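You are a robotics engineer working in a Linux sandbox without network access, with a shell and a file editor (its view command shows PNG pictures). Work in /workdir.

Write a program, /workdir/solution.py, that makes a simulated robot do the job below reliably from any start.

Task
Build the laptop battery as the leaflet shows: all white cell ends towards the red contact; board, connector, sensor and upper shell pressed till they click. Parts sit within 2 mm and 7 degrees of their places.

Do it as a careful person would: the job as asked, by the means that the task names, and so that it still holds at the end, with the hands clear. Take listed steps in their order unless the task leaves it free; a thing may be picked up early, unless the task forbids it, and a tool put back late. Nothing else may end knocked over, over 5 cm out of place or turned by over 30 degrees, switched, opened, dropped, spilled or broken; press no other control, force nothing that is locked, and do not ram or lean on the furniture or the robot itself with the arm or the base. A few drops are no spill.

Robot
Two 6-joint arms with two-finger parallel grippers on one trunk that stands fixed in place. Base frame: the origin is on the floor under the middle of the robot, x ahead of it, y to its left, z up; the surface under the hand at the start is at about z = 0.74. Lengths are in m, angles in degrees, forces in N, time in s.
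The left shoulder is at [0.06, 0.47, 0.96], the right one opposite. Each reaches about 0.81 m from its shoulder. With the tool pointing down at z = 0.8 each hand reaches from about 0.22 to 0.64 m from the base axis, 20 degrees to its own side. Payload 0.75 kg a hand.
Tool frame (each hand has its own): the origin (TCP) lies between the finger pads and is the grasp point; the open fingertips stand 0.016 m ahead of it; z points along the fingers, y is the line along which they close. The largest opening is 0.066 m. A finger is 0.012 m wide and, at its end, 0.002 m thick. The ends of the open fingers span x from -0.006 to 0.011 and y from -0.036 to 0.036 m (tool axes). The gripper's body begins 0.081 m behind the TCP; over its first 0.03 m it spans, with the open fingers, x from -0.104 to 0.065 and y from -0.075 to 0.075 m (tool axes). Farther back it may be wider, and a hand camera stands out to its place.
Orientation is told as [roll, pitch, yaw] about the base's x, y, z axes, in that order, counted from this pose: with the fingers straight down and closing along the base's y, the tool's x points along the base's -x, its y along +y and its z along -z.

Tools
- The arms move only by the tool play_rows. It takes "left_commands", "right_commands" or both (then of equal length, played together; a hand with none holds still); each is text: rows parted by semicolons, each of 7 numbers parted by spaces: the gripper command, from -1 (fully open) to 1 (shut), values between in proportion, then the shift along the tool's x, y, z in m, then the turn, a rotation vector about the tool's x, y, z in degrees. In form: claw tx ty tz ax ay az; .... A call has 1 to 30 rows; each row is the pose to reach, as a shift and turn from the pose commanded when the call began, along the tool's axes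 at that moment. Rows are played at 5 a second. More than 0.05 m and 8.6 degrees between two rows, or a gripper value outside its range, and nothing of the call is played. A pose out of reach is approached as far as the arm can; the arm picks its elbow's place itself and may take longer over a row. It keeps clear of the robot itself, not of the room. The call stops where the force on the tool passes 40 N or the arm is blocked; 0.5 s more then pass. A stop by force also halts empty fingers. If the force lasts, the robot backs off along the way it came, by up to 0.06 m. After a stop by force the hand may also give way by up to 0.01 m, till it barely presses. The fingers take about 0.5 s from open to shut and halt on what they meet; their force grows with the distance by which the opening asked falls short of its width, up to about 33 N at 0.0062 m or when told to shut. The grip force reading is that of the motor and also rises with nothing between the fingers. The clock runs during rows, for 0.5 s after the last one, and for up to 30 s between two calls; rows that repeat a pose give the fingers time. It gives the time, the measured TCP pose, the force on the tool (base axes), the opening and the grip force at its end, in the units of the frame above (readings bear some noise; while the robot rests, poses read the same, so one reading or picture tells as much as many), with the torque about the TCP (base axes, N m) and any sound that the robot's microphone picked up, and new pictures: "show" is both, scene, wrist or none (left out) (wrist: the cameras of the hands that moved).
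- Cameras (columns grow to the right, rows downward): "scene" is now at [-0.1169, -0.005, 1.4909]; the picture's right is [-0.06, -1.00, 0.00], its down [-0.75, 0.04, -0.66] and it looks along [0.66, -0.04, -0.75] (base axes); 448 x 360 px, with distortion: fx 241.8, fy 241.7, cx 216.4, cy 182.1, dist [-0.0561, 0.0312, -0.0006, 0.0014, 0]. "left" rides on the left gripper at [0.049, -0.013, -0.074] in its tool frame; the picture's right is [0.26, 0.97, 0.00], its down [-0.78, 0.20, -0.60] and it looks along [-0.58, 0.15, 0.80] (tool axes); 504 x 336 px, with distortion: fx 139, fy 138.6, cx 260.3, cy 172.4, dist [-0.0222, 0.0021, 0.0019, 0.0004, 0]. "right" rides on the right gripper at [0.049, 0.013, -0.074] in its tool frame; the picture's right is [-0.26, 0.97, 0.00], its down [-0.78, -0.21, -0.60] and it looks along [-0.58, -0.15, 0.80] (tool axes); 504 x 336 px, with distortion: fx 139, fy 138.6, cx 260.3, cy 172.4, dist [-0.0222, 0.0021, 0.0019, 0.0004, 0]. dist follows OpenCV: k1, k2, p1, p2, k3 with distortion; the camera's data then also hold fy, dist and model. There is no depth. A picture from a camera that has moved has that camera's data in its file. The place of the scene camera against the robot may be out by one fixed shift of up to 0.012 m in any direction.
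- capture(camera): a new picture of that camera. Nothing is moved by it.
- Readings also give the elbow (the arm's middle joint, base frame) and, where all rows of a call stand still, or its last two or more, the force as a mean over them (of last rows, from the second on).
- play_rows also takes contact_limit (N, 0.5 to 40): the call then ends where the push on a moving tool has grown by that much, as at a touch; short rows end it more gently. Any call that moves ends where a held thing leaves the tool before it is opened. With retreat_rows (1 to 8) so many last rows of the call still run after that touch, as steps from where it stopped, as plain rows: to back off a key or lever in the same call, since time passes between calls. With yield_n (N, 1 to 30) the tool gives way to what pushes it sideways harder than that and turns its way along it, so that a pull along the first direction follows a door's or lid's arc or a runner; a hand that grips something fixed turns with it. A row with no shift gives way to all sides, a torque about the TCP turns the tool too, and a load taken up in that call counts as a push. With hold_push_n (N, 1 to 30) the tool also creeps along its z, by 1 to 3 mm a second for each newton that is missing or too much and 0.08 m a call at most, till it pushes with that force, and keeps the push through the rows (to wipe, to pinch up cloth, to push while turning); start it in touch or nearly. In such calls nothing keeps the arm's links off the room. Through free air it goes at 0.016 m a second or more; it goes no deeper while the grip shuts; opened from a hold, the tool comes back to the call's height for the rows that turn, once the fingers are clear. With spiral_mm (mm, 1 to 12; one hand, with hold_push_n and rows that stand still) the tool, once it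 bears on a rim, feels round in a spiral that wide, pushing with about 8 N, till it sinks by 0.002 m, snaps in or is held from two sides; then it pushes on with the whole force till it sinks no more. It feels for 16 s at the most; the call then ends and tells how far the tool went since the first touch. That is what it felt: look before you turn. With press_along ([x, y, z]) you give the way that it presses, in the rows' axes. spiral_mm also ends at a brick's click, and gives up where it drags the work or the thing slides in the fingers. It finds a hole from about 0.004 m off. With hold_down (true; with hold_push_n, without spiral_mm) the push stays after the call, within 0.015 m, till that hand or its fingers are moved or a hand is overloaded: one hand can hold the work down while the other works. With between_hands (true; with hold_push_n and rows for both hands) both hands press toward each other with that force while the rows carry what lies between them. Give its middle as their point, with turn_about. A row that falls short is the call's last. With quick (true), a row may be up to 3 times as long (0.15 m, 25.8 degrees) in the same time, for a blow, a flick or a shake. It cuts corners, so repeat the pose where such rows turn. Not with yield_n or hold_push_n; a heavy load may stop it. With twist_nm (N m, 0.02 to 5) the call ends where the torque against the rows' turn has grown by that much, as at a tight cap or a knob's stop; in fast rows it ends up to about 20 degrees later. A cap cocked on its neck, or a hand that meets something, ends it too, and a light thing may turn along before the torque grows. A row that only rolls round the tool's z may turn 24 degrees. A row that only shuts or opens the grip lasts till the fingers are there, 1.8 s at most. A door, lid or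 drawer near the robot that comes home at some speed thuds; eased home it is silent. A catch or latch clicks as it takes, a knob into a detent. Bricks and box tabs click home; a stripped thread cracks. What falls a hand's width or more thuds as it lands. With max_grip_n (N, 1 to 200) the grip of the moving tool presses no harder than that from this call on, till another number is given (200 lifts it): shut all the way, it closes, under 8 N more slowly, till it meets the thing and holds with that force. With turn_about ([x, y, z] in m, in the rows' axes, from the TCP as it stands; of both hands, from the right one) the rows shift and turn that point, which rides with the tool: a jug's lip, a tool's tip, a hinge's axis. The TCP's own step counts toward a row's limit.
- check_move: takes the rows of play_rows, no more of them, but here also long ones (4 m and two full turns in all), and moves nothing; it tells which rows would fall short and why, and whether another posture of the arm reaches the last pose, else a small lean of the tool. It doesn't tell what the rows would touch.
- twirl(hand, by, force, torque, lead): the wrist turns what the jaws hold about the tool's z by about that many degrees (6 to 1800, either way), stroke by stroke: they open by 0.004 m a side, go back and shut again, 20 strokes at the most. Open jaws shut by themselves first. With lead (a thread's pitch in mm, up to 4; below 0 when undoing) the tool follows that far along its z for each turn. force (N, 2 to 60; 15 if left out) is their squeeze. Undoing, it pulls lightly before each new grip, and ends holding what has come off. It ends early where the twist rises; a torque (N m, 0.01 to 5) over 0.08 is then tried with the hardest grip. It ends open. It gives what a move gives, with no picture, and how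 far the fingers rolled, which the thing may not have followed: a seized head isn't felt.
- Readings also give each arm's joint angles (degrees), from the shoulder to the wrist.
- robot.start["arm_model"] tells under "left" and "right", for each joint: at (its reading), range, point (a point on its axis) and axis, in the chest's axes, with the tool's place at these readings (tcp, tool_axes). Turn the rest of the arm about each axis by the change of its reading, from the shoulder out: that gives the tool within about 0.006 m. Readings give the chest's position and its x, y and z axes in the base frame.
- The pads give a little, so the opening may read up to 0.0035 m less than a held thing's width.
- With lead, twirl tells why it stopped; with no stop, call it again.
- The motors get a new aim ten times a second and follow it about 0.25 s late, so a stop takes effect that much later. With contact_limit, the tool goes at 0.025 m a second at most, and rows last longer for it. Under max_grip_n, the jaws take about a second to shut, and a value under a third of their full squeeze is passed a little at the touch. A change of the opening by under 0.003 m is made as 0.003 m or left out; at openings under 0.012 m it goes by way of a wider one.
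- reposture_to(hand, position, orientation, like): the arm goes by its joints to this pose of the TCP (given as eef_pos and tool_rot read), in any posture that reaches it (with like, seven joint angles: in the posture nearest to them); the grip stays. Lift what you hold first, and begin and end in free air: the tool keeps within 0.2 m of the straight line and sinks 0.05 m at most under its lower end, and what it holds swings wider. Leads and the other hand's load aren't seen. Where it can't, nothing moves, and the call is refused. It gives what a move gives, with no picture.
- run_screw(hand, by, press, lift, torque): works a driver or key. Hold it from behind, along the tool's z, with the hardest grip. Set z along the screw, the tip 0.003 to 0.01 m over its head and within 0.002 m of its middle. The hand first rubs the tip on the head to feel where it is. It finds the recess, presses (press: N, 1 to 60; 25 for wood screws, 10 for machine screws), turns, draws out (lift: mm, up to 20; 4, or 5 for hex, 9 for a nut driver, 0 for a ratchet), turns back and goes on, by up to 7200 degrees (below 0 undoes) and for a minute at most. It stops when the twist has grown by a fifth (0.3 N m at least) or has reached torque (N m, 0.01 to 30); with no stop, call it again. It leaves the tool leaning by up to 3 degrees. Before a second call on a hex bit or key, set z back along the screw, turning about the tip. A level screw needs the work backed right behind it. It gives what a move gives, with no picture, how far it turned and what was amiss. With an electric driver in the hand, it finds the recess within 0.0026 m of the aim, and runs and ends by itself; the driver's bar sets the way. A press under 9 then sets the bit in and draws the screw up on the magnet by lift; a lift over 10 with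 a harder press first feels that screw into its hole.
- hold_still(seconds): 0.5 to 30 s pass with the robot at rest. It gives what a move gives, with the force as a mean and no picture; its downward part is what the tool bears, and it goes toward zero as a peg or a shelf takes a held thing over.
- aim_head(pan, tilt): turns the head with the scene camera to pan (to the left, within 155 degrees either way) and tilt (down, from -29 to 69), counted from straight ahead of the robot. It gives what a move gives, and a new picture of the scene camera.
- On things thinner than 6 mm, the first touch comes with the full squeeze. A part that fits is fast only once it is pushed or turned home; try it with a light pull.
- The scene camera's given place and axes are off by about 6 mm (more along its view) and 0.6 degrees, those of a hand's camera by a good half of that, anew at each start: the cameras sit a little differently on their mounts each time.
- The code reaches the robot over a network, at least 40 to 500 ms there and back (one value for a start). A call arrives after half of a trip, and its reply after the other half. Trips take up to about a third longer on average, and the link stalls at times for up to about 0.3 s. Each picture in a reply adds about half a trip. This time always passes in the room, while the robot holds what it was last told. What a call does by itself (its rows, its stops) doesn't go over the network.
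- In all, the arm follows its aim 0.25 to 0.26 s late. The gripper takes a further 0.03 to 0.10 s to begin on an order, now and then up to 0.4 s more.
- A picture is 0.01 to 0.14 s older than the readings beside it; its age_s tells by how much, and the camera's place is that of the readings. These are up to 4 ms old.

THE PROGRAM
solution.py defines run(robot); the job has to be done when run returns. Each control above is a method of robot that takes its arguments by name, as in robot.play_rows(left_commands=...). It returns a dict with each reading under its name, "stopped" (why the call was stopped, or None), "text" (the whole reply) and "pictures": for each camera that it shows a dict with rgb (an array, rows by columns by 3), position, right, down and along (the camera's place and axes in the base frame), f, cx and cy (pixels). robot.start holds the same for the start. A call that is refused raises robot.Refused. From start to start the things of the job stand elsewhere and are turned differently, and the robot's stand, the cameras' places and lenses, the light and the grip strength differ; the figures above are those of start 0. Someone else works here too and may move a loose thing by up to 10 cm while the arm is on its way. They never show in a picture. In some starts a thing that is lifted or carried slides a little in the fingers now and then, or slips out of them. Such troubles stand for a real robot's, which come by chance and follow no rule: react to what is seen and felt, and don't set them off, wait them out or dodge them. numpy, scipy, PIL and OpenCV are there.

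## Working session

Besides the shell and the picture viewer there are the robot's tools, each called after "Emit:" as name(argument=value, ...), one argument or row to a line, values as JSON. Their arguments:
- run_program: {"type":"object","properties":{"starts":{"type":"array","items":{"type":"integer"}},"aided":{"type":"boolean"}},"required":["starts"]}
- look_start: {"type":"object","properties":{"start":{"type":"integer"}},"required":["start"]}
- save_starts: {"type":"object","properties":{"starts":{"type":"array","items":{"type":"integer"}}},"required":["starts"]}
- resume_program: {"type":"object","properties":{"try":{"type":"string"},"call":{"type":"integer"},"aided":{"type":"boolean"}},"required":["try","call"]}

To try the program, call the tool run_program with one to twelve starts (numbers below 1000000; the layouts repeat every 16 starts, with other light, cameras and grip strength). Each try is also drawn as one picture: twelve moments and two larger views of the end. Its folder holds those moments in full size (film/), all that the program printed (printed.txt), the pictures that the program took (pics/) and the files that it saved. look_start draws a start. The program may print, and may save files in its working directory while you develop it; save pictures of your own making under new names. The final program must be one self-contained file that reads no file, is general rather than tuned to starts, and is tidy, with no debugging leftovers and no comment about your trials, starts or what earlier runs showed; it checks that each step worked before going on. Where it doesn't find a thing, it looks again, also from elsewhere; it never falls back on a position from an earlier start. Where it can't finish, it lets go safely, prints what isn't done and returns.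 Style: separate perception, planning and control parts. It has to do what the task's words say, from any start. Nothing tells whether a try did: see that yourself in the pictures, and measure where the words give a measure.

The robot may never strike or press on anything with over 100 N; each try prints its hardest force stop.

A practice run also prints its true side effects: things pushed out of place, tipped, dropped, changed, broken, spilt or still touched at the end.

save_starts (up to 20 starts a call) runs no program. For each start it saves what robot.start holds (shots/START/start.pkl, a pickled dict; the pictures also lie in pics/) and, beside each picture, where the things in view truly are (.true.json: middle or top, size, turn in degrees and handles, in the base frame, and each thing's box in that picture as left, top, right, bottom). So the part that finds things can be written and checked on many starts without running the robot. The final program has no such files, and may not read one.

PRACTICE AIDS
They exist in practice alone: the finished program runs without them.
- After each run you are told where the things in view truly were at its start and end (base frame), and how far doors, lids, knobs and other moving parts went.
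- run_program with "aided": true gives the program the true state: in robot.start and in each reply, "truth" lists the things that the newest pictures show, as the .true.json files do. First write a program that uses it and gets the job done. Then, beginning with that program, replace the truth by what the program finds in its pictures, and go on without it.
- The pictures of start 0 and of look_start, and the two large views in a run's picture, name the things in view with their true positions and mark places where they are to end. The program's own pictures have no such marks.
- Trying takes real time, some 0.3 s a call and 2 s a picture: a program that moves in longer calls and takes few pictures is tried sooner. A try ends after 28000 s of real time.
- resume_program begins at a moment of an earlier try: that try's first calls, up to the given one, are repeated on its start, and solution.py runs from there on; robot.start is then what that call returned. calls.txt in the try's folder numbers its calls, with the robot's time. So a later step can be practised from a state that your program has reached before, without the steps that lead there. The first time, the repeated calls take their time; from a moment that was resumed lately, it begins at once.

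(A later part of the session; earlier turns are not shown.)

```bash
cd /workdir; cat dev/trace.py dev/xj.py dev/e5.py dev/fits.py dev/lib.py dev/build dev/py; ls runs runs/011_start6 | head -60
```

```text
import pickle, time, os
np.set_printoptions(suppress=True,linewidth=220,precision=2)
TR=dict(calls=[],fits=[],t0=time.time(),ims=[],n=0,verbose=True)
def trace_call(arm,free):
    TR['calls'].append((arm.side,arm.chain.inverse(arm.command),arm.q.copy(),arm.way.copy(),free,arm.reply['t'],np.r_[arm.reply[arm.side+'_wrist_force'],arm.reply[arm.side+'_wrist_torque']],arm.gap,arm.opening))
    txt=[l for l in arm.reply['text'].split('\n') if any(k in l for k in('sound','click','thud','crack','heard'))]
    if txt: say('SOUND',txt)
def say(*a):
    print('[%d]'%TR['robot']._n if 'robot' in TR else '',*a,flush=True)
def picture_of(view,bodies,others=(),label='',size=330,focus=None):
    o=Outline(view,bodies,others,400)
    px=o.locate(o.edges(bodies))[0] if len(o.edge) else np.array([[0,0],[view.width,view.height]])
    lo,hi=px.min(0)-10,px.max(0)+10
    if focus is not None: lo,hi=focus[:2],focus[2:]
    c,h=(np.add(lo,hi))/2,max(np.subtract(hi,lo).max()/2,35); z=size/(2*h)
    M=np.array([[-z,0,size/2+z*c[0]],[0,-z,size/2+z*c[1]]])
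    im=cv2.warpAffine(view.rgb.clip(0,255).astype(np.uint8)[:,:,::-1],M,(size,size),flags=cv2.INTER_CUBIC)
    im=((im/255.)**.7*255).astype(np.uint8)
    for u,v in px@M[:,:2].T+M[:,2]:
        if 0<=u<size-1 and 0<=v<size-1: im[int(v+.5),int(u+.5)]=(255,0,255)
    cv2.putText(im,label,(3,13),0,.42,(0,255,255),1)
    return im
def keep_image(im):
    os.makedirs('fit',exist_ok=True); cv2.imwrite('fit/%03d.jpg'%TR['n'],im,[cv2.IMWRITE_JPEG_QUALITY,92]); TR['n']+=1
def trace_fit(tag,fit):
    if not TR['verbose']: return
    view,place,others=fit.sights[-1]
    say(' fit',TR['n'],tag,'agr %.2f len %d'%(fit.agreement,fit.length),fit.x)
    keep_image(picture_of(view,place(fit.x),others,'%d %s %.2f'%(TR['n'],tag,fit.agreement)))
def trace_end():
    pickle.dump(TR['calls'],open('calls.pkl','wb')); say('real %.0f cpu %.0f'%(time.time()-TR['t0'],time.process_time()))
def truth_of(o):
    t=o.get('truth',[]); return t['things'] if isinstance(t,dict) else t
def truth_pose(t):
    T=shift(np.array(t['centre'])*1000); n=t['name']
    if 'contact' in n: return T@turn(Z,t['yaw'])
    if n in('control board','connector','heat sensor'): return T@turn(Z,t['yaw']+270)@turn(Y,t['tilt'])
    return T@turn(Z,t['yaw']+90)@turn(X,0)
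Y0=[-40,60,-90,60,160,10,110,10,-40,-90,60,60,-40,-40,110,60]
def start_no(): return int(os.getcwd().split('start')[-1].split('_')[0])
def parked(arm): return pointing([300,380*arm.sign,1030],-30*arm.sign)
def travel(P,arm,goal,**how): return arm.run(P.route(arm,goal),**how)
def calibrate(B,P,arm):
    rng=np.random.default_rng(0); c=B.shell[:3,3]; views=[]; chosen=[]
    cand=np.array([pointing(c+[rng.uniform(-50,30),arm.sign*rng.uniform(0,130),rng.uniform(55,90)],rng.uniform(-180,180),rng.uniform(0,30),rng.uniform(-180,180)) for _ in range(1500)])
    cand=cand[np.isfinite(P.stand_cost(arm,cand,OPEN))]
    pts=apply(B.shell,[(x,y,10) for x in(-25,25) for y in np.linspace(-110,110,12)])
    loc=apply(inv(cand),pts); seen=((loc[...,0]>5)&(loc[...,0]<110)&(abs(loc[...,1])<130)).sum(1); cand=cand[seen>=np.percentile(seen,65)]
    q=arm.calibration.posture(cand); idx=[int(np.argmin(abs(q[:,3:]-[0,70,0]).sum(1)))]
    for k in range(4): idx.append(int(np.argmax(np.min([np.linalg.norm((q-q[i])*[2,2,1,2,2,.6],axis=1) for i in idx],0))))
    idx.sort(key=lambda i:q[i,5])
    for k,i in enumerate(idx):
        arm.opening=(66,66,36,66,36)[k]; v=travel(P,arm,cand[i],show=True); v.q=arm.q; views.append(v)
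    calibrate_camera(arm,views[:4])
    qq=arm.q
    for k,v in enumerate(views):
        arm.q=v.q; arm.calibration.move_to(v.q); v.tool=arm.tool; v.pose=v.tool@arm.mount
        B.register(arm,v,wide=k<3)
    say('calib',arm.side,arm.calibration.x)
def setup(robot,sides):
    TR['robot']=robot
    B=Bench(); B.shell=shift(448,Y0[start_no()%16],TABLE_Z); arms=[Arm(robot,'left'),Arm(robot,'right')]; P=Planner(B,arms)
    names={k.name:k for k in KINDS}
    seen=[]
    for f in sorted(__import__('glob').glob('/workdir/shots/%d/pics/*.true.json'%(start_no()%16))):
        for t in __import__('json').load(open(f))['things']:
            if t['name'] in names and t['centre'] not in seen: seen.append(t['centre']); B.parts.append(Part(names[t['name']],truth_pose(t)))
    for a in arms: a.anchor(); travel(P,a,parked(a))
    for a in arms:
        if a.side in sides: calibrate(B,P,a); travel(P,a,parked(a)) if len(sides)>1 else None
    return B,P,arms
def back(T,d): return T@shift(0,0,-d)
def snap(part,arm):
    h=inv(arm.tool)@part.lying; R=h[:3,:3]; k=np.argmax(abs(R[1])); a=R[:,k]*np.sign(R[1,k])
    if part.kind is CELL: a=unit(Y-R[:,1]*R[1,1])
    c=h[:3,3]; h=about(shift(c),to_vector(swing(a,Y)))@h; h[1,3]=0; return h
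def pick(B,P,arm,part,i,alike=np.eye(4)):
    G=GRASPS[part.kind]; arm.opening=max(spread_for(G.widths[i]),30); goal=lambda:part.lying@alike@G.tools[i]
    v1=travel(P,arm,back(goal(),45),show=True); B.locate(part,[v1],[4,4,3,2,2,4])
    arm.opening=spread_for(G.widths[i]); v2=arm.move(back(goal(),14),show=True); B.locate(part,[v1,v2],[2,2,2,1.5,1.5,2])
    arm.settle(back(goal(),12),1.0); arm.move(goal(),5); arm.settle(goal(),1.0,tries=2); say('at grasp miss',arm.miss(goal()))
    arm.grip(0,4); say('gap',arm.gap,'force',arm.reply[arm.side+'_finger_force'],'miss',arm.miss(goal()))
    part.lying=part.lying@alike; part.in_hand=snap(part,arm); part.holder=arm
    v=arm.move(shift(0,0,25)@arm.tool,8,show=True); B.locate_held(part,v,[1,.3,1,2,3,1]); say('gap',arm.gap)
def where(B,part,place): return to_vector(inv(B.seat(place))@part.pose)
def place_costs(B,P,arm,part,place,tools,rise=2.5):
    return np.array([P.stand_cost(arm,shift(0,0,rise)@B.seat(place)@a@tools,13,part) for a in part.kind.alike])
def plan_handover(B,P,giver,part,place):
    G=GRASPS[part.kind]; taker=P.other(giver)
    c1=P.stand_cost(giver,part.lying@G.tools,spread_for(G.widths),part)+G.costs
    c2=place_costs(B,P,taker,part,place,G.tools).min(0)+G.costs+np.where(G.widths>7,np.inf,0)
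    tot=c1[:,None]+c2; best=None
    for n,k in enumerate(np.argsort(tot,None)[:150]):
        i,j=np.unravel_index(k,tot.shape)
        if not np.isfinite(tot[i,j]) or (best and tot[i,j]>best[0]): break
        room=P.hands_apart(G.tools[i],G.widths[i],G.tools[j],G.widths[j])
        if room>1 and (not best or tot[i,j]+3/room<best[0]) and P.meeting(giver,G.tools[i],G.tools[j]) is not None: best=(tot[i,j]+3/room,i,j,room)
    say('handover plan',best,c1.min(),c2.min()); return best[1:3]
def hand_over(B,P,part,j):
    giver=part.holder; taker=P.other(giver); G=GRASPS[part.kind]; M=P.meeting(giver,inv(part.in_hand),G.tools[j]); say('meeting',to_vector(M))
    v=travel(P,giver,M@inv(part.in_hand),show=True); B.locate_held(part,v,[1,.3,1,2,3,1])
    part.lying=part.pose; goal=lambda:part.lying@G.tools[j]; taker.opening=30
    travel(P,taker,back(goal(),70)); v1=taker.move(back(goal(),35),show=True); B.locate_offered(part,taker,[v1],[4,4,4,2,2,2])
    taker.opening=spread_for(G.widths[j]); v2=taker.move(back(goal(),12),show=True); B.locate_offered(part,taker,[v1,v2],[2,2,2,1.5,1.5,1.5])
    taker.settle(back(goal(),10),1.0); taker.move(goal(),5); taker.settle(goal(),1.0,tries=3); say('take miss',taker.miss(goal()))
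    taker.grip(0,4); say('gap',taker.gap,'miss',taker.miss(goal()))
    part.in_hand=snap(part,taker); part.holder=taker
    giver.grip(giver.gap+14); giver.move(back(giver.tool,50),15); travel(P,giver,parked(giver))
    B.locate_held(part,taker.grip(0,0,show=True),[1,.3,1,2,3,1]); say('gap',taker.gap)
def insert(B,P,part,place,e,rise,n=1):
    arm=part.holder; half=part.kind.half; S=B.seat(place); toe=shift(0,e*half[1],-half[2]); tilt=min(np.degrees(rise/2/half[1]),12); h=2*half[1]*np.radians(tilt)
    def at(t,along,across,depth): return S@shift(across,-e*along,RIM-FLOOR-depth)@toe@turn(X,-e*t)@inv(toe)@inv(part.in_hand)
    def pos():
        v=to_vector(inv(S@toe)@part.pose@toe); return np.array([-e*v[3],-e*v[1],v[0],RIM-FLOOR-v[2],v[4],v[5]])
    def rep(s): say('   %-8s'%s,pos(),arm.reply[arm.side+'_wrist_force'],'gap %.1f'%arm.gap)
    def see(v): B.register(arm,v); B.locate_held(part,v,[.7,.2,.7,1.5,2,.7])
    see(travel(P,arm,at(tilt,2.5,0,-18),show=True))
    for k in range(n):
        see(arm.move(at(tilt,2.5,0,-4),5,show=True)); arm.settle(at(tilt,2.5,0,-3),[.8,.8,1.5],part.in_hand@toe,3); rep('hover')
        arm.move(at(tilt,2.5,0,h+1),2,free=False); rep('down')
        c=0
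        for amp in (1.5,2.5,3.5):
            p=pos()
            if p[3]>h-1: break
            c-=.7*p[2]; d=p[3]+4
            arm.through([at(tilt,2.5,c+amp*w,d) for w in(.5,1,.5,0,-.5,-1,-.5,0)],free=False); rep('sweep')
        d=pos()[3]+3
        arm.through([at(tilt,a,0,d) for a in(1.5,.5,-.5,-1.5,-2.5)],free=False); rep('slide')
        arm.through([at(tilt*t,-2.5*t-.5*(1-t),0,d*t+7*(1-t)) for t in(.75,.5,.25,0)],free=False); rep('level')
        see(arm.grip(0,0,show=True)); rep('seen')
        if k<n-1: arm.move(at(0,0,0,-5),3,free=False)
    return at,rep
def let_go(B,part):
    arm=part.holder; arm.grip(13); part.lying=part.pose; part.holder=None
    v=arm.move(back(arm.tool,22),6,show=True); B.register(arm,v); B.locate(part,[v],[1,1,2,2,2,2])
def press(B,P,arm,part,place):
    say('before press',where(B,part,place)); arm.grip(0,3); top=lambda z:shift(0,0,z)@pose(arm.tool[:3,:3],apply(part.lying,[0,0,part.kind.half[2]]))@inv(TIP)
    T=top(0); arm.move(shift(0,0,6)@T); arm.settle(shift(0,0,5)@T,[.7,.7,1.5],tries=4)
    for z in range(0,20,2):
        arm.move(shift(0,0,-z)@T,free=False); say('   press',z,apply(inv(B.shell),(arm.tool@TIP)[:3,3]),arm.reply[arm.side+'_wrist_force'])
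        if arm.reply[arm.side+'_wrist_force'][2]>28: break
    arm.opening=30; v=arm.move(shift(0,0,25)@T,8,show=True); B.register(arm,v); part.lying=B.seat(place); B.locate(part,[v],[1,1,2,2,2,2]); say('after press',where(B,part,place))
def run(robot):
    try: main(robot)
    finally: trace_end()
def main(robot):
    B,P,arms=setup(robot,['left','right']); L,R=arms
    jobs={1:[(SENSOR,L),(CONNECTOR,R),(BOARD,R)],6:[(BOARD,R),(SENSOR,R)],4:[(BOARD,R),(SENSOR,R)],8:[(BOARD,R)]}[start_no()%16]
    for kind,giver in jobs:
        part=[p for p in B.parts if p.kind is kind][0]; place=kind.places[0]
        try:
            i,j=plan_handover(B,P,giver,part,place)
        except TypeError: say('no plan',kind.name); continue
        pick(B,P,giver,part,i); hand_over(B,P,part,j); arm=part.holder
        at,rep=insert(B,P,part,place,-arm.sign,4,3)
        for d in (8,10): arm.move(at(0,0,0,d),free=False); rep('push')
        let_go(B,part); press(B,P,arm,part,place); travel(P,arm,parked(arm))
import sys,glob,cv2
from mont import mont
run=glob.glob('/workdir/runs/%s*/fit'%sys.argv[1])[0]
ids=[]
for a in sys.argv[2:]:
    if '-' in a: i,j=map(int,a.split('-')); ids+=range(i,j+1)
    else: ids.append(int(a))
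ims=[cv2.imread('%s/%03d.jpg'%(run,i)) for i in ids]; ims=[i for i in ims if i is not None]
mont(ims,min(5,len(ims)),'v/a.png')
import glob,pickle,sys,time,os,json
sys.path.insert(0,'/workdir/dev')
for _f in sorted(glob.glob('/workdir/src/[a-z]_*.py')): exec(compile(open(_f).read(),_f,'exec'))
from mont import mont,bgr,zoom
np.set_printoptions(suppress=True,linewidth=200,precision=2)
if 'TABLE_TONE' not in globals(): TABLE_TONE=np.array([125.,132,138])
def overlay(view,bodies,others=(),crop=None,z=4,gamma=0.6,reach=400,col=(0,255,0)):
    o=Outline(view,bodies,others,reach)
    px=o.locate(o.edges(bodies))[0] if len(o.edge) else np.zeros((0,2))
    if crop is None:
        lo=np.maximum(px.min(0)-8,0).astype(int); hi=np.minimum(px.max(0)+8,[view.width,view.height]).astype(int); crop=(*lo,*hi)
    im=bgr({'rgb':view.rgb.clip(0,255).astype(np.uint8)},crop,z,False,gamma)
    for u,v in (px-crop[:2]+.5)*z:
        if 0<=u<im.shape[1] and 0<=v<im.shape[0]: im[int(v),int(u)]=col
    return im
def load(run): return pickle.load(open(glob.glob('/workdir/runs/%s/D.pkl'%run)[0],'rb'))
def pic(d): return d['o']['pictures'][d['side']]
#!/bin/bash
cd /workdir; cat src/a_*.py src/[b-z]_*.py dev/trace.py "$@" > solution.py; python3 -m py_compile solution.py
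#!/bin/bash
cd /workdir; OMP_NUM_THREADS=1 OPENBLAS_NUM_THREADS=1 PYTHONPATH=/workdir/dev:$PYTHONPATH python3 "$@"
runs:
002_start1
003_start0
004_start2
005_start2
006_start2
007_start1
007_start6
007_start8
008_start1
008_start6
008_start8
009_start1
009_start6
010_start0
010_start8
011_start1
011_start4
011_start6

runs/011_start6:
calls.pkl
calls.txt
film
film.png
fit
pics
printed.txt
solution.py
```

```bash
cd /workdir; head -c 5000 runs/011_start6/printed.txt; echo ......; head -c 3500 runs/011_start1/printed.txt; echo .....;  head -c 2500 runs/011_start4/printed.txt; dev/py dev/fits.py 011_start6 0-14
```

```text
[12]  fit 0 mount left agr 0.61 len 3289 [ -0.34   2.72 -14.65  -0.11   0.26   0.32]
[12]  fit 1 shell left agr 0.28 len 2973 [-0.08 -0.23  0.03  0.63  0.74 -0.28  0.13  0.19  0.05]
[12]  fit 2 shell left agr 0.43 len 3709 [-0.43  0.63 -0.58  0.13 -1.06 -0.26  0.    0.1  -0.02]
[12]  fit 3 shell left agr 0.33 len 4082 [-0.58 -0.7  -0.27 -0.06 -0.26 -0.21 -0.07  0.01 -0.01]
[12]  fit 4 shell left agr 0.38 len 2463 [ 0.32 -0.08  0.09  0.49 -0.18  0.32  0.08 -0.1   0.  ]
[12]  fit 5 shell left agr 0.34 len 2958 [ 0.36  0.71 -0.51  1.08  0.29 -0.04 -0.05 -0.24 -0.04]
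[12] calib left [ 0.46  0.1   0.1  -0.51 -1.48 -0.16 -5.31 -0.25  0.53  0.31  0.09 -0.22 -0.12 -0.07  0.24  0.14  0.34 -0.27  0.3   0.05  0.01]
[22]  fit 6 mount right agr 0.60 len 4026 [-1.25  5.46  3.02 -0.51  0.28  0.12]
[22]  fit 7 shell right agr 0.40 len 3886 [ 0.18  0.1  -0.75  0.54 -1.76 -0.75  0.01  0.06  0.08]
[22]  fit 8 shell right agr 0.42 len 4412 [ 0.36  0.42  0.66  0.37  0.05  0.48  0.16  0.02 -0.15]
[22]  fit 9 shell right agr 0.42 len 3410 [-0.15  0.62 -0.81 -0.01 -1.4   0.09 -0.11 -0.05  0.03]
[22]  fit 10 shell right agr 0.47 len 2321 [ 0.74  0.07  0.07 -0.62 -0.89 -0.24  0.05  0.1  -0.  ]
[22]  fit 11 shell right agr 0.36 len 2898 [-0.51 -0.08  0.4  -0.64  0.02 -0.16 -0.01  0.05  0.  ]
[22] calib right [-0.45 -0.08 -0.18  2.81  2.63 -1.41 10.56 -4.81 -0.47  0.36 -0.11  0.16  0.21  0.07 -0.1  -0.1   0.01  0.18 -0.17 -0.04 -0.04]
[24] handover plan (np.float64(1.1058992646712507), np.int64(509), np.int64(348), np.float64(10.0)) 0.39274683281408485 0.27662314698417856
[26]  fit 12 locate control board agr 0.50 len 838 [-0.47 -0.78 -0.19 -1.11 -0.9   0.13]
[27]  fit 13 locate control board agr 0.37 len 1859 [-0.28  0.08  0.3  -0.43 -0.45 -0.12]
[34] at grasp miss [-0.74 -0.42  0.49]
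[35] gap 17.3 force 33.1 miss [-0.48  0.2  -0.34]
[36]  fit 14 held control board agr 0.37 len 1107 [-0.15  0.24 -1.16 -0.83 -0.7   0.16]
[36] gap 17.3
[36] meeting [330.36  -7.08 917.8  -27.83   8.49  83.73]
[38]  fit 15 held control board agr 0.42 len 1123 [-0.07 -0.23  0.46 -0.87 -0.4   0.01]
[41]  fit 16 offered control board agr 0.19 len 842 [-0.35 -1.91 -0.52 -0.73  2.76 -3.05 -0.12  0.   -0.37 -1.74  0.45 -1.07]
[42]  fit 17 offered control board agr 0.16 len 1849 [ 0.3   0.74  1.48 -0.32  0.55 -0.37 -0.82 -0.04 -0.45 -3.21 -0.5  -0.99]
[48] take miss [-0.51 -0.21 -0.37]
[49] gap 4.0 miss [-0.85 -0.21 -0.89]
[53]  fit 18 held control board agr 0.24 len 684 [ 0.9   0.32 -0.18  0.75  4.37  0.7 ]
[53] gap 4.0
[56]  fit 19 shell left agr 0.42 len 2448 [ 0.05  0.45 -0.09  0.95 -0.93 -0.36 -0.03 -0.01  0.01]
[56]  fit 20 held control board agr 0.16 len 676 [ 0.43 -0.33  1.11 -1.79 -4.47 -0.18]
[57]  fit 21 shell left agr 0.46 len 2677 [ 0.04  0.43  0.76  0.66 -0.07 -0.   -0.14 -0.03  0.04]
[57]  fit 22 held control board agr 0.22 len 671 [ 0.37 -0.26  0.78  3.09 -1.83  0.34]
[57]    hover    [ 4.21  2.1   0.6  -2.45 -3.41 -0.23] [12.0, -8.5, -4.2] gap 4.0
[58]    down     [ 2.13  1.51 -0.41  4.71 -0.05 -0.39] [-4.1, 1.8, 4.7] gap 4.0
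[59]    slide    [ 2.32 -0.6  -0.95  8.86  0.27 -0.29] [-9.1, 7.0, 3.1] gap 4.0
[60]    level    [-0.24 -0.58 -0.12  6.57  0.15 -0.29] [13.3, -9.5, -5.5] gap 4.0
[61]  fit 23 shell left agr 0.42 len 2839 [-0.13 -1.38 -1.04  0.6  -0.16 -0.24  0.61  0.06 -0.  ]
[61]  fit 24 held control board agr 0.38 len 412 [ 0.05 -0.2   0.72 -0.52 -2.43  0.16]
[61]    seen     [ 2.25  0.12  0.48  9.56  0.54 -0.52] [12.5, -8.9, -5.3] gap 4.0
[63]  fit 25 shell left agr 0.43 len 2470 [-0.3   0.46  0.27  0.63 -0.32 -0.01  0.03  0.05  0.01]
[63]  fit 26 held control board agr 0.26 len 646 [-0.02 -0.05  0.39  3.04 -1.63  0.56]
[64]    hover    [ 2.16  2.47 -0.04 -2.41  0.19 -0.15] [-10.6, 6.5, 3.1] gap 4.0
[65]    down     [2.25 3.43 0.21 4.91 0.11 0.16] [0.0, -0.9, 6.0] gap 4.0
[66]    slide    [ 2.44  2.03  2.27  6.65 -0.06  0.37] [-10.9, 8.1, 5.5] gap 4.0
[67]    level    [-0.3  -0.67  0.45  5.04 -0.13 -0.23] [13.2, -7.9, -5.3] gap 4.0
[68]  fit 27 shell left agr 0.36 len 2780 [ 0.43 -1.05 -0.41  0.04  0.06 -0.07  0.14  0.08  0.01]
[68]  fit 28 held control board agr 0.22 len 518 [-0.14  0.16 -0.07  0.79  0.21  1.36]
[68]    seen     [-0.58 -0.69 -0.43  4.3  -1.05 -1.47] [13.1, -7.5, -5.4] gap 4.0
[70]  fit 29 shell left agr 0.41 len 2639 [-0.22  0.71 -0.11 -0.14 -0.47 -0.22 -0.09  0.05 -0.01]
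[70]  fit 30 held control board agr 0.22 len 636 [-0.06 -0.16  0.55  2.01 -2.77 -0.44]
[73]    hover    [ 2.14  2.56 -0.63 -2.39  0.02 -0.2 ] [-6.7, 3.9, 3.2] gap 4.0
[74]    down     [2.31 2.66 0.01 5.25 0.35 0.26] [-10.2, 6.6, 3.2] gap 4.0
[75]    slide    [2.41 0.72 2.73 6.67 0.07 0.09] [-12.0, 9.0, 6.3] gap 4.0
[76]    level    [ 0.06 -1.19  1.35  5.2  -0.05 -0.31] [14.7, -8.4, -5.7] gap 4.0
[77]  fit 31 shell left agr 0.39 len 2534 [ 0.11 -0.25 -0.27 -0.29  0.02 -0.12 -0.03  0.06 -0.01]
[77]  fit 32 held control board agr 0.27 len 390 [-0.02  0.08  0.14 -0.36 -1.16  0.46]
[77]    seen     [ 1.14 -0.92  0.47  6.42  0.36 -0.96] [13.5, -7.5, -5.8] g......
[13]  fit 0 mount left agr 0.61 len 3723 [-0.64  1.64 -2.33 -0.25  0.3  -0.03]
[13]  fit 1 shell left agr 0.34 len 3130 [ 0.39 -0.1  -0.78 -0.14  0.08  0.14  0.07  0.16  0.01]
[13]  fit 2 shell left agr 0.38 len 3700 [ 0.88  0.66  0.36 -0.34 -0.18  0.14 -0.37  0.02  0.1 ]
[13]  fit 3 shell left agr 0.44 len 4102 [-0.28 -0.23  0.21  1.66 -0.53 -0.28  0.33 -0.08 -0.07]
[13]  fit 4 shell left agr 0.36 len 2630 [ 0.19  0.51  0.01 -0.14 -1.24  0.12  0.14 -0.06 -0.04]
[13]  fit 5 shell left agr 0.35 len 3643 [ 0.32  0.53 -0.67 -0.1  -0.24  0.56 -0.    0.12  0.  ]
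[13] calib left [ 0.25  0.07  0.09 -2.28 -1.65  1.79 -1.62  3.68  2.34  0.18  0.17 -0.32  0.01 -0.01 -0.    0.15  0.28 -0.38 -0.02 -0.13  0.14]
[23]  fit 6 mount right agr 0.63 len 4198 [-2.43  1.48  3.13  0.13 -0.14 -0.07]
[23]  fit 7 shell right agr 0.41 len 4017 [ 0.03 -0.3  -0.22 -0.18  0.65  0.7  -0.21 -0.11  0.02]
[23]  fit 8 shell right agr 0.38 len 4487 [ 0.96 -0.87  0.23  1.42 -0.83  0.48 -0.1  -0.01 -0.04]
[23]  fit 9 shell right agr 0.42 len 3842 [ 0.08 -0.7  -0.01 -0.28 -1.71  0.25  0.15 -0.13  0.21]
[23]  fit 10 shell right agr 0.37 len 3296 [ 0.26  0.3   0.26  0.49 -1.12  0.24 -0.22  0.15 -0.04]
[23]  fit 11 shell right agr 0.45 len 2728 [-0.    0.18  1.08  0.84 -0.56  0.3   0.05 -0.1   0.02]
[23] calib right [ 0.91 -0.05  0.16 -0.01 -2.03  2.47  0.48 -3.13  2.09  0.54 -0.02 -0.11 -0.01 -0.1  -0.14  0.1   0.15  0.61  0.22 -0.15  0.08]
[25] handover plan (np.float64(2.011855090347025), np.int64(242), np.int64(192), np.float64(3.058250781465331)) 0.27650021009900305 0.6521205076652763
[26]  fit 12 locate heat sensor agr 0.45 len 158 [-0.9   2.09  3.03  0.11 -0.14  0.1 ]
[27]  fit 13 locate heat sensor agr 0.45 len 346 [ 0.03  0.09  0.01 -0.07  0.06 -0.16]
[33] at grasp miss [ 0.5  -0.    0.76]
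[34] gap 14.9 force 27.9 miss [ 0.62 -0.54  1.17]
[35]  fit 14 held heat sensor agr 0.42 len 174 [-0.15 -0.29  1.24 -0.56 -1.61  0.15]
[35] gap 14.9
[35] meeting [394.26 -22.67 934.09  18.64  15.3  -84.96]
[37]  fit 15 held heat sensor agr 0.41 len 173 [ 0.02 -0.03  0.51 -0.01  3.56  0.11]
[39]  fit 16 offered heat sensor agr 0.54 len 486 [ 4.78  1.57 -5.97  1.63  0.2   2.1  -0.    0.15  0.72 -0.11  0.59  0.58]
[40]  fit 17 offered heat sensor agr 0.46 len 1086 [-2.53 -1.29  4.95  1.04  0.72  1.35 -0.59  0.14  2.15 -1.5   2.08  0.61]
[48] take miss [-2.26  0.03 -1.52]
[49] gap 5.4 miss [-0.3  -1.68 -1.44]
[54]  fit 18 held heat sensor agr 0.28 len 141 [ 0.58 -0.13  0.38  0.25  0.72 -0.37]
[54] gap 5.3
[55]  fit 19 shell right agr 0.35 len 1361 [ 1.78  1.13  1.5  -0.05 -0.83 -0.26  0.27  0.15  0.02]
[55]  fit 20 held heat sensor agr 0.14 len 139 [ 0.07  0.    0.05 -0.2   0.03 -0.07]
[56]  fit 21 shell right agr 0.34 len 1433 [-0.07 -0.44  0.16  0.79 -1.2   0.61 -0.01 -0.   -0.04]
[56]  fit 22 held heat sensor agr 0.06 len 139 [-0.    0.03  0.    0.11 -0.07 -0.03]
[59]    hover    [ 15.92  26.45 -22.51  -6.85   3.7    0.36] [1.5, 2.8, 0.1] gap 5.3
[60]    down     [ 15.51  24.49 -20.81  -6.8    3.32   0.27] [-2.9, -2.9, 1.7] gap 5.3
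[61]    sweep    [ 15.97  32.86 -15.58  -4.59   3.78   0.36] [-1.0, -0.4, -0.1] gap 5.3
[62]    sweep    [ 15.61  36.74 -10.03  -3.16   3.54   0.57] [3.4, 3.3, -0.5] gap 5.3
[63]    sweep    [15.74 41.01 -6.48 -2.26  3.62  0.57] [3.5, 4.7, 0.3] gap 5.3
[64]    slide    [ 15.91  22.48 -26.64  -2.62   3.56   0.75] [-6.9, -6.8, 1.0] gap 5.3
[65]    level    [ 0.5  -7.08 -8.28  6.1   0.62  0.56] [16.2, 17.9, -0.4] gap 5.3
[66]  fit 23 shell right agr 0.37 len .....
[13]  fit 0 mount left agr 0.67 len 3479 [ 2.5  -1.04 -7.53  0.44  0.61  0.07]
[13]  fit 1 shell left agr 0.38 len 3985 [ 0.04 -0.32  0.16 -0.6   0.28  0.77  0.16  0.02  0.02]
[13]  fit 2 shell left agr 0.52 len 3118 [ 0.73  1.67 -0.54 -0.13 -0.3  -0.05  0.22  0.24  0.05]
[13]  fit 3 shell left agr 0.43 len 3863 [-0.42 -0.73 -0.17  1.61 -1.07 -0.28 -0.32  0.05 -0.1 ]
[13]  fit 4 shell left agr 0.43 len 3560 [ 0.49 -0.66 -0.31 -0.76 -1.19 -0.15 -0.04 -0.01 -0.01]
[13]  fit 5 shell left agr 0.41 len 3237 [-0.84  0.49 -0.4   0.69  0.09  0.91  0.04 -0.25 -0.07]
[13] calib left [ 0.83 -0.   -0.24 -2.8   0.66  4.92  0.95  0.9  -0.66  0.46  0.11  0.28  0.04  0.09  0.17 -0.33  0.18 -0.26  0.18 -0.05  0.2 ]
[22]  fit 6 mount right agr 0.64 len 4118 [1.35 1.95 2.91 0.55 0.34 0.17]
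[22]  fit 7 shell right agr 0.44 len 4285 [ 0.08 -0.25 -0.57  0.51  0.17  0.95  0.09  0.16  0.06]
[22]  fit 8 shell right agr 0.42 len 4305 [ 0.01 -0.38  0.47  1.07 -0.09 -0.28 -0.04  0.08  0.04]
[22]  fit 9 shell right agr 0.42 len 4320 [-0.02 -0.64 -0.1  -0.18 -0.19  0.66 -0.05 -0.08  0.06]
[22]  fit 10 shell right agr 0.40 len 3403 [ 0.4   0.15 -0.14  0.71 -0.25 -0.42  0.05  0.08 -0.06]
[22]  fit 11 shell right agr 0.44 len 2901 [ 0.27  0.66  0.33 -0.89 -0.13  0.17  0.01 -0.11 -0.  ]
[22] calib right [ 0.09 -0.08 -0.22  1.24 -0.86  2.59 -0.55 -2.3   0.79  0.11 -0.15 -0.28 -0.08  0.04 -0.06  0.3   0.25 -0.02 -0.15 -0.06  0.02]
[24] handover plan (np.float64(1.015632641013847), np.int64(506), np.int64(351), np.float64(10.0)) 0.3018632964673664 0.24433942267589903
[25]  fit 12 locate control board agr 0.43 len 688 [ 2.38  1.14  1.15  1.63  1.18 -0.5 ]
[26]  fit 13 locate control board agr 0.42 len 1528 [ 0.21  0.16  0.16  0.5   0.04 -0.02]
[31] at grasp miss [ 0.34  0.71 -0.79]
[32] gap 17.0 force 31.8 miss [-2.   -0.19 -0.  ]
[33]  fit 14 held control board agr 0.35 len 942 [-2.4  -0.33 -2.23  1.21  1.36  0.47]
[33] gap 17.0
[33] meeting [330.36  -7.08 917.8  -27.83   8.49  83.73]
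[35]  fit 15 held control board agr 0.48 len 783 [-0.19  0.08  0.25  3.66 -0.17 -0.15]
[37]  fit 16 offered control board agr 0.23 len 865 [-0.62  2.53 -7.52  0.76  0.8   0.77 -0.17 -0.06  1.02 -0.05 -1.31 -0.1 ]
[38]  fit 17 offered control board agr 0.21 len 1946 [-0.43  0.19  0.74 -0.06  0.04  0.05 -0.51 -0.03  1.71  1.49 -1.64  0.23]
[44] take miss [2.25 0.3  1.2 ]
[45] gap 3.4 miss [2.61 1.18 1.66]
[50]  fit 18 held control board agr 0.19 len 805 [ 0.69  0.27  0.38  2.51 -3.15 -2.17]
[50] gap 3.1
[51]  fit 
```

View /workdir/v/a.png

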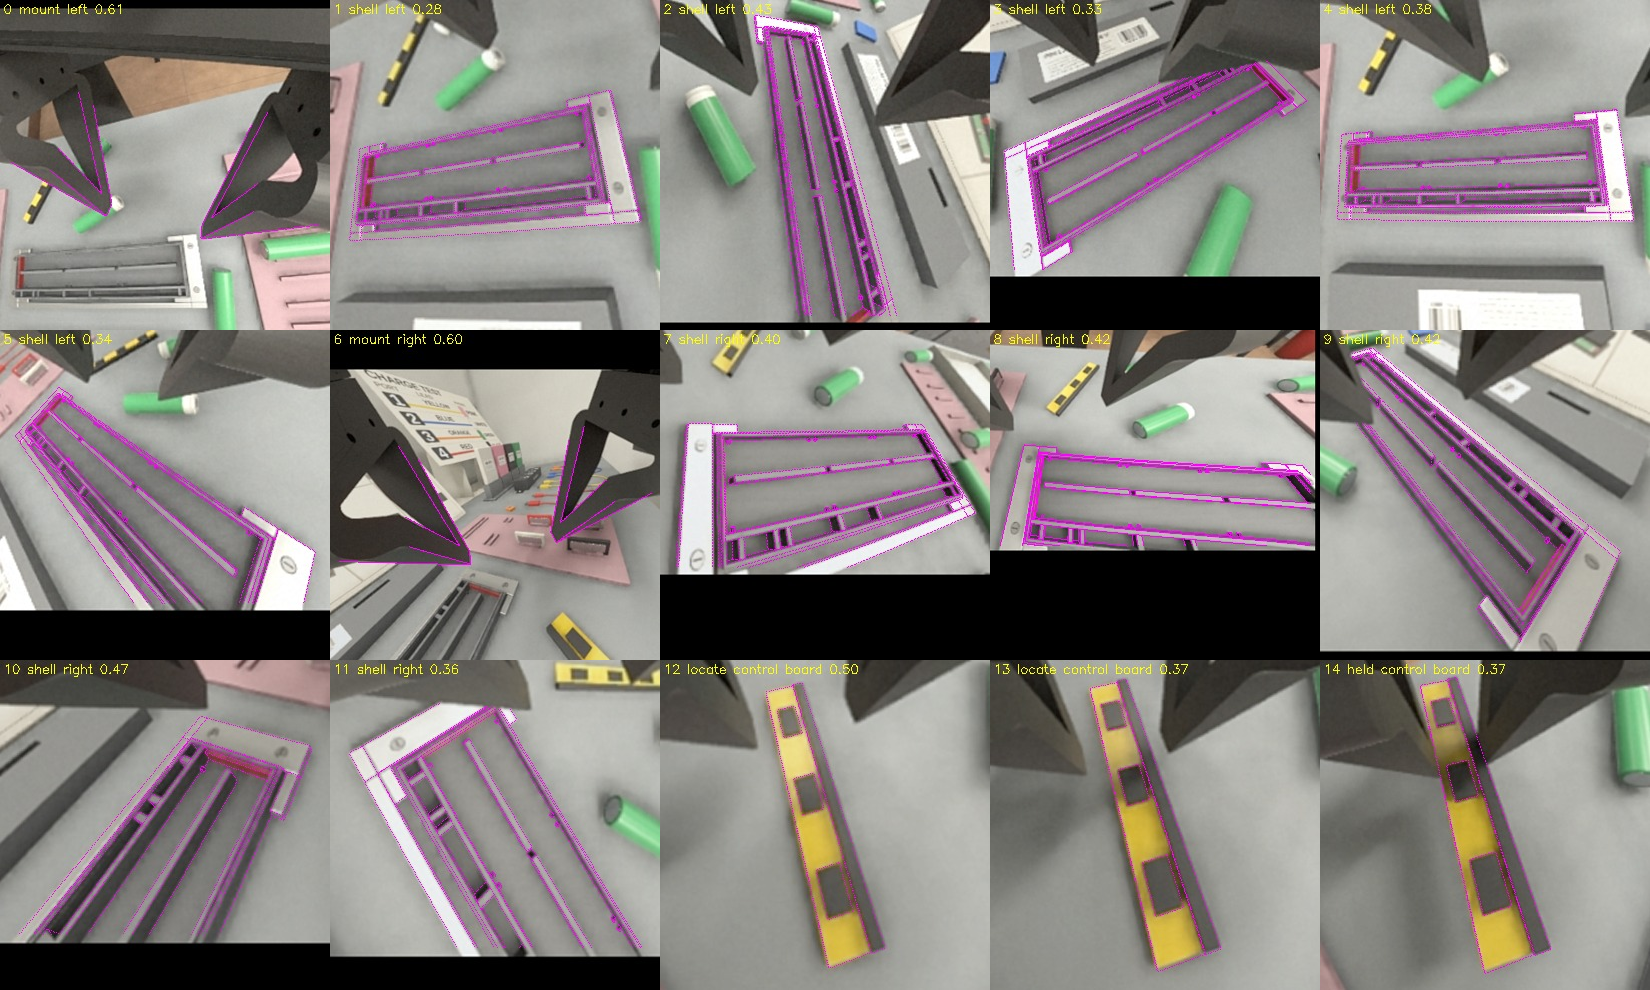

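```bash
cd /workdir; tail -c +5000 runs/011_start6/printed.txt | cut -c1-150 | head -90
```

```text
gap 4.0
[78]    push     [-0.13 -0.79  1.45  4.89 -0.09 -0.2 ] [13.3, -7.5, -5.7] gap 4.0
[79]    push     [-0.04 -0.24  1.41  8.62  0.02  0.19] [-0.5, 1.2, 4.5] gap 4.0
[81]  fit 33 shell left agr 0.39 len 2846 [ 0.84 -0.24 -0.07  0.03  0.02 -0.09 -0.01 -0.02  0.02]
[81]  fit 34 locate control board agr 0.29 len 401 [-1.32 -0.43  0.27 -0.03 -1.72  0.31]
[81] before press [ 0.31  0.2   0.27  0.13 -1.79  0.42]
[85]    press 0 [22.39 50.5  21.75] [3.8, -1.4, 6.7]
[86]    press 2 [22.7  50.29 21.67] [1.3, -0.6, 7.7]
[87]    press 4 [23.65 50.06 21.6 ] [2.9, -1.0, 10.5]
[88]    press 6 [24.08 49.96 21.51] [-1.0, 1.4, 13.7]
[89]    press 8 [24.2  50.07 21.61] [-8.2, 5.9, 15.6]
[90] SOUND ['heard: snap']
[90]    press 10 [23.96 50.49 20.29] [-9.3, 7.0, 18.1]
[91]    press 12 [24.05 50.47 20.2 ] [-4.6, 4.5, 20.7]
[92]    press 14 [24.29 50.36 20.12] [-4.7, 4.4, 22.5]
[93]    press 16 [24.28 50.36 20.11] [-5.5, 6.4, 24.6]
[94]    press 18 [24.31 49.74 18.63] [-13.3, 10.4, 26.1]
[95]  fit 35 shell left agr 0.12 len 3507 [-0.54  1.04  0.34  1.75  0.07  0.89 -0.23  0.08 -0.04]
[95]  fit 36 locate control board agr 0.01 len 499 [-1.96  0.14  1.43 -0.69 -0.19 -3.2 ]
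[95] after press [-1.96  0.14  1.43 -0.69 -0.19 -3.2 ]
[97] handover plan (np.float64(2.2801636836747745), np.int64(242), np.int64(180), np.float64(2.653718644325272)) 0.2722773419140805 0.8042736842056153
[99]  fit 37 locate heat sensor agr 0.43 len 166 [ 1.86  0.39  2.18 -0.56  0.42  0.21]
[100]  fit 38 locate heat sensor agr 0.45 len 375 [ 0.09 -0.15  1.28 -0.74 -0.03  0.39]
[105] at grasp miss [0.47 0.39 0.63]
[106] gap 14.8 force 32.6 miss [-0.47 -0.    0.75]
[107]  fit 39 held heat sensor agr 0.36 len 191 [ 0.03  0.05  1.24  0.79 -0.73  0.07]
[107] gap 14.8
[107] meeting [374.4   -3.34 976.3  -36.9   34.06  87.94]
[109]  fit 40 held heat sensor agr 0.34 len 186 [ 0.01  0.09  0.38 -0.32  0.56 -0.22]
[112]  fit 41 offered heat sensor agr 0.47 len 364 [-0.96 -3.34 -3.27  1.11  0.13 -0.02  0.31 -0.06  0.53  0.05 -0.82 -0.11]
[113]  fit 42 offered heat sensor agr 0.43 len 684 [ 0.11  1.69  1.91 -0.28 -0.36  0.39 -0.04 -0.01  0.85 -0.23  2.75  0.38]
[118] take miss [-0.31  0.23 -0.51]
[119] gap 5.2 miss [-0.84  0.33 -0.64]
[123]  fit 43 held heat sensor agr 0.50 len 88 [-0.15  0.19 -0.93  1.19 -0.1  -0.15]
[123] gap 5.2
[126]  fit 44 shell left agr 0.19 len 2741 [-0.6  -0.67  1.38 -0.29  0.19  0.54 -0.06  0.17 -0.03]
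[126]  fit 45 held heat sensor agr 0.45 len 89 [-0.08  0.08 -0.34  0.12  0.3   0.08]
[127]  fit 46 shell left agr 0.19 len 2717 [-0.79 -0.53  1.34 -0.06  0.18  0.71 -0.1   0.19 -0.02]
[127]  fit 47 held heat sensor agr 0.43 len 90 [ 0.03  0.03 -0.13 -0.04  0.04  0.03]
[130]    hover    [ 16.37  33.13 -28.41  -7.28   4.16  -0.41] [-9.3, 9.8, 1.9] gap 5.2
[132]    down     [ 15.47  29.42 -24.78  -6.85   3.28  -0.32] [-3.0, 3.1, 1.8] gap 5.2
[133]    sweep    [ 16.39  40.63 -21.12  -4.68   4.22  -0.51] [-9.8, 10.1, 0.3] gap 5.2
[134]    sweep    [ 15.49  43.91 -11.09  -5.74   3.44  -0.32] [2.7, -3.2, 0.4] gap 5.2
[135]    sweep    [16.11 49.94 -9.91 -4.32  4.09 -0.52] [-7.7, 6.9, 1.0] gap 5.2
[136]    slide    [ 15.77  26.81 -30.13  -6.29   3.45  -0.62] [-10.8, 11.4, 0.8] gap 5.2
[137]    level    [-0.41 -2.89  2.23 -2.76 -0.48  0.04] [16.6, -17.4, -0.2] gap 5.2
[138]  fit 48 shell left agr 0.20 len 1497 [-0.01 -0.36  0.49  0.28 -0.06  0.33 -0.05 -0.01 -0.03]
[138]  fit 49 held heat sensor agr 0.23 len 90 [ 0.13  0.07 -0.14  0.33  0.16 -0.01]
[138]    seen     [-0.57 -3.12  2.23 -2.93 -0.81  0.12] [16.7, -16.8, 0.8] gap 5.2
[140]  fit 50 shell left agr 0.18 len 2811 [-0.23 -0.76  1.25 -0.36 -0.06  0.55  0.23  0.15  0.02]
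[140]  fit 51 held heat sensor agr 0.38 len 90 [-0.02 -0.04 -0.03 -0.65  0.11  0.08]
[143]    hover    [ 16.09  32.56 -27.18  -5.86   3.78  -0.46] [0.5, 0.1, -0.2] gap 5.2
[145]    down     [ 16.09  31.44 -27.13  -5.07   3.7   -0.36] [-7.6, 8.5, 1.1] gap 5.2
[146]    sweep    [ 16.11  40.17 -18.77  -4.46   3.85  -0.46] [-8.9, 10.1, -0.2] gap 5.2
[147]    sweep    [ 15.82  44.91 -12.65  -4.31   3.82  -0.57] [-4.0, 3.9, -0.5] gap 5.2
[148]    sweep    [ 15.65  45.75 -11.72  -4.34   3.86  -0.97] [-3.0, 1.3, 0.5] gap 5.2
[149]    slide    [ 16.59  30.24 -32.64  -8.38   4.25  -0.65] [-11.2, 12.2, 1.5] gap 5.2
[150]    level    [ 0.01 -0.74  0.97  2.83 -0.28 -0.06] [19.7, -19.7, -0.4] gap 5.2
[151]  fit 52 shell left agr 0.16 len 1595 [-0.07 -0.4   0.53  0.31  0.08  0.44 -0.08  0.06 -0.02]
[151]  fit 53 held heat sensor agr 0.30 len 74 [ 0.12  0.04 -0.03  0.39 -0.31 -0.11]
[151]    seen     [ 0.33 -0.6   0.71  2.81 -0.65  0.11] [19.5, -19.7, 0.2] gap 5.2
[153]  fit 54 shell left agr 0.12 len 2929 [-0.48 -0.46  1.25 -0.39 -0.    0.75  0.01  0.19 -0.01]
[153]  fit 55 held heat sensor agr 0.38 len 90 [ 0.01 -0.04 -0.   -0.43  0.09  0.  ]
[156]    hover    [ 16.72  33.73 -29.17  -2.3    4.22  -0.35] [-2.8, 3.9, 0.3] gap 5.2
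[158]    down     [ 15.82  29.43 -26.39  -8.37   3.61  -0.48] [-11.4, 12.9, 1.1] gap 5.2
[159]    sweep    [ 16.34  41.69 -18.31  -5.17   4.17  -0.47] [-9.7, 9.8, 0.2] gap 5.2
[160]    sweep    [ 16.05  45.43 -11.43  -7.23   3.86  -0.48] [4.3, -5.0, 0.4] gap 5.2
[161]    sweep    [ 16.37  50.01 -10.63  -1.96   4.22  -0.66] [-1.1, 1.3, 0.6] gap 5.2
[162]    slide    [ 16.03  27.79 -30.09  -4.93   3.67  -0.77] [-10.3, 12.1, 0.4] gap 5.2
[163]    level    [-0.36 -0.83  4.79 -4.39 -0.52 -0.01] [17.9, -17.3, 0.5] gap 5.2
[164]  fit 56 shell left agr 0.16 len 1644 [ 0.01  0.26  0.82  0.91 -0.29  0.02 -0.44  0.08 -0.06]
[164]  fit 57 held heat sensor agr 0.24 len 91 [-0.05  0.08 -0.19  0.23  0.39 -0.02]
[164]    seen     [-0.85 -0.95  4.86 -4.65 -0.74  0.05] [17.4, -15.3, 0.2] gap 5.2
[165]    push     [-0.65 -1.29  4.44 -4.59 -0.55 -0.08] [-11.8, 12.7, 10.7] gap 5.2
[166]    push     [-0.65 -1.49  4.54 -4.29 -0.55 -0.08] [-10.8, 11.0, 12.6] gap 5.2
[168]  fit 58 shell left agr 0.11 len 1977 [ 0.05 -0.59  0.33  0.42 -0.14 -0.24  0.2   0.08  0.04]
[168]  fit 59 locate heat sensor agr 0.16 len 88 [-2.26 -0.09  0.83  0.05  0.12 -0.67]
[168] before press [ 1.98 -1.15 14.36 -0.51 -0.32 -0.77]
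[175]    press 0 [ 21.75 -90.41  30.25] [-0.5, 0.9, 2.5]
[176]    press 2 [ 22.76 -91.73  33.86] [12.3, -12.2, -5.4]
[177]    press 4 [ 25.   -94.11  32.76] [-15.1, 15.1, 2.1]
[178]    press 6 [ 23.41 -92.95  28.79] [0.4, 0.6, 2.8]
[179]    press 8 [ 23.84 -93.47  28.61] [-14.7, 14.1, 3.2]
[180]    press 10 [ 21.59 -90.87  20.42] [-8.3, 7.4, 1.7]
[181]    press 12 [ 23.93 -93.34  23.59] [-7.1, 6.4, 1.4]
[182]    press 14 [ 22.51 -91.69  18.85] [-6.1, 6.3, 3.1]
[183]    press 16 [ 24.82 -94.07  20.34] [0.1, -0.8, 2.3]
[184]    press 18 [ 22.69 -91.97  15.63] [3.2, -3.2, 2.8]
[185]  fit 60 shell left agr 0.10 len 2213 [-0.15  0.44  0.63  0.81 -0.38 -0.33 -0.05  0.09 -0.01]
[185]  fit 61 locate heat sensor agr 0.36 len 49 [ 0.09 -2.08 -1.5   1.23  0.04 -0.1 ]
```

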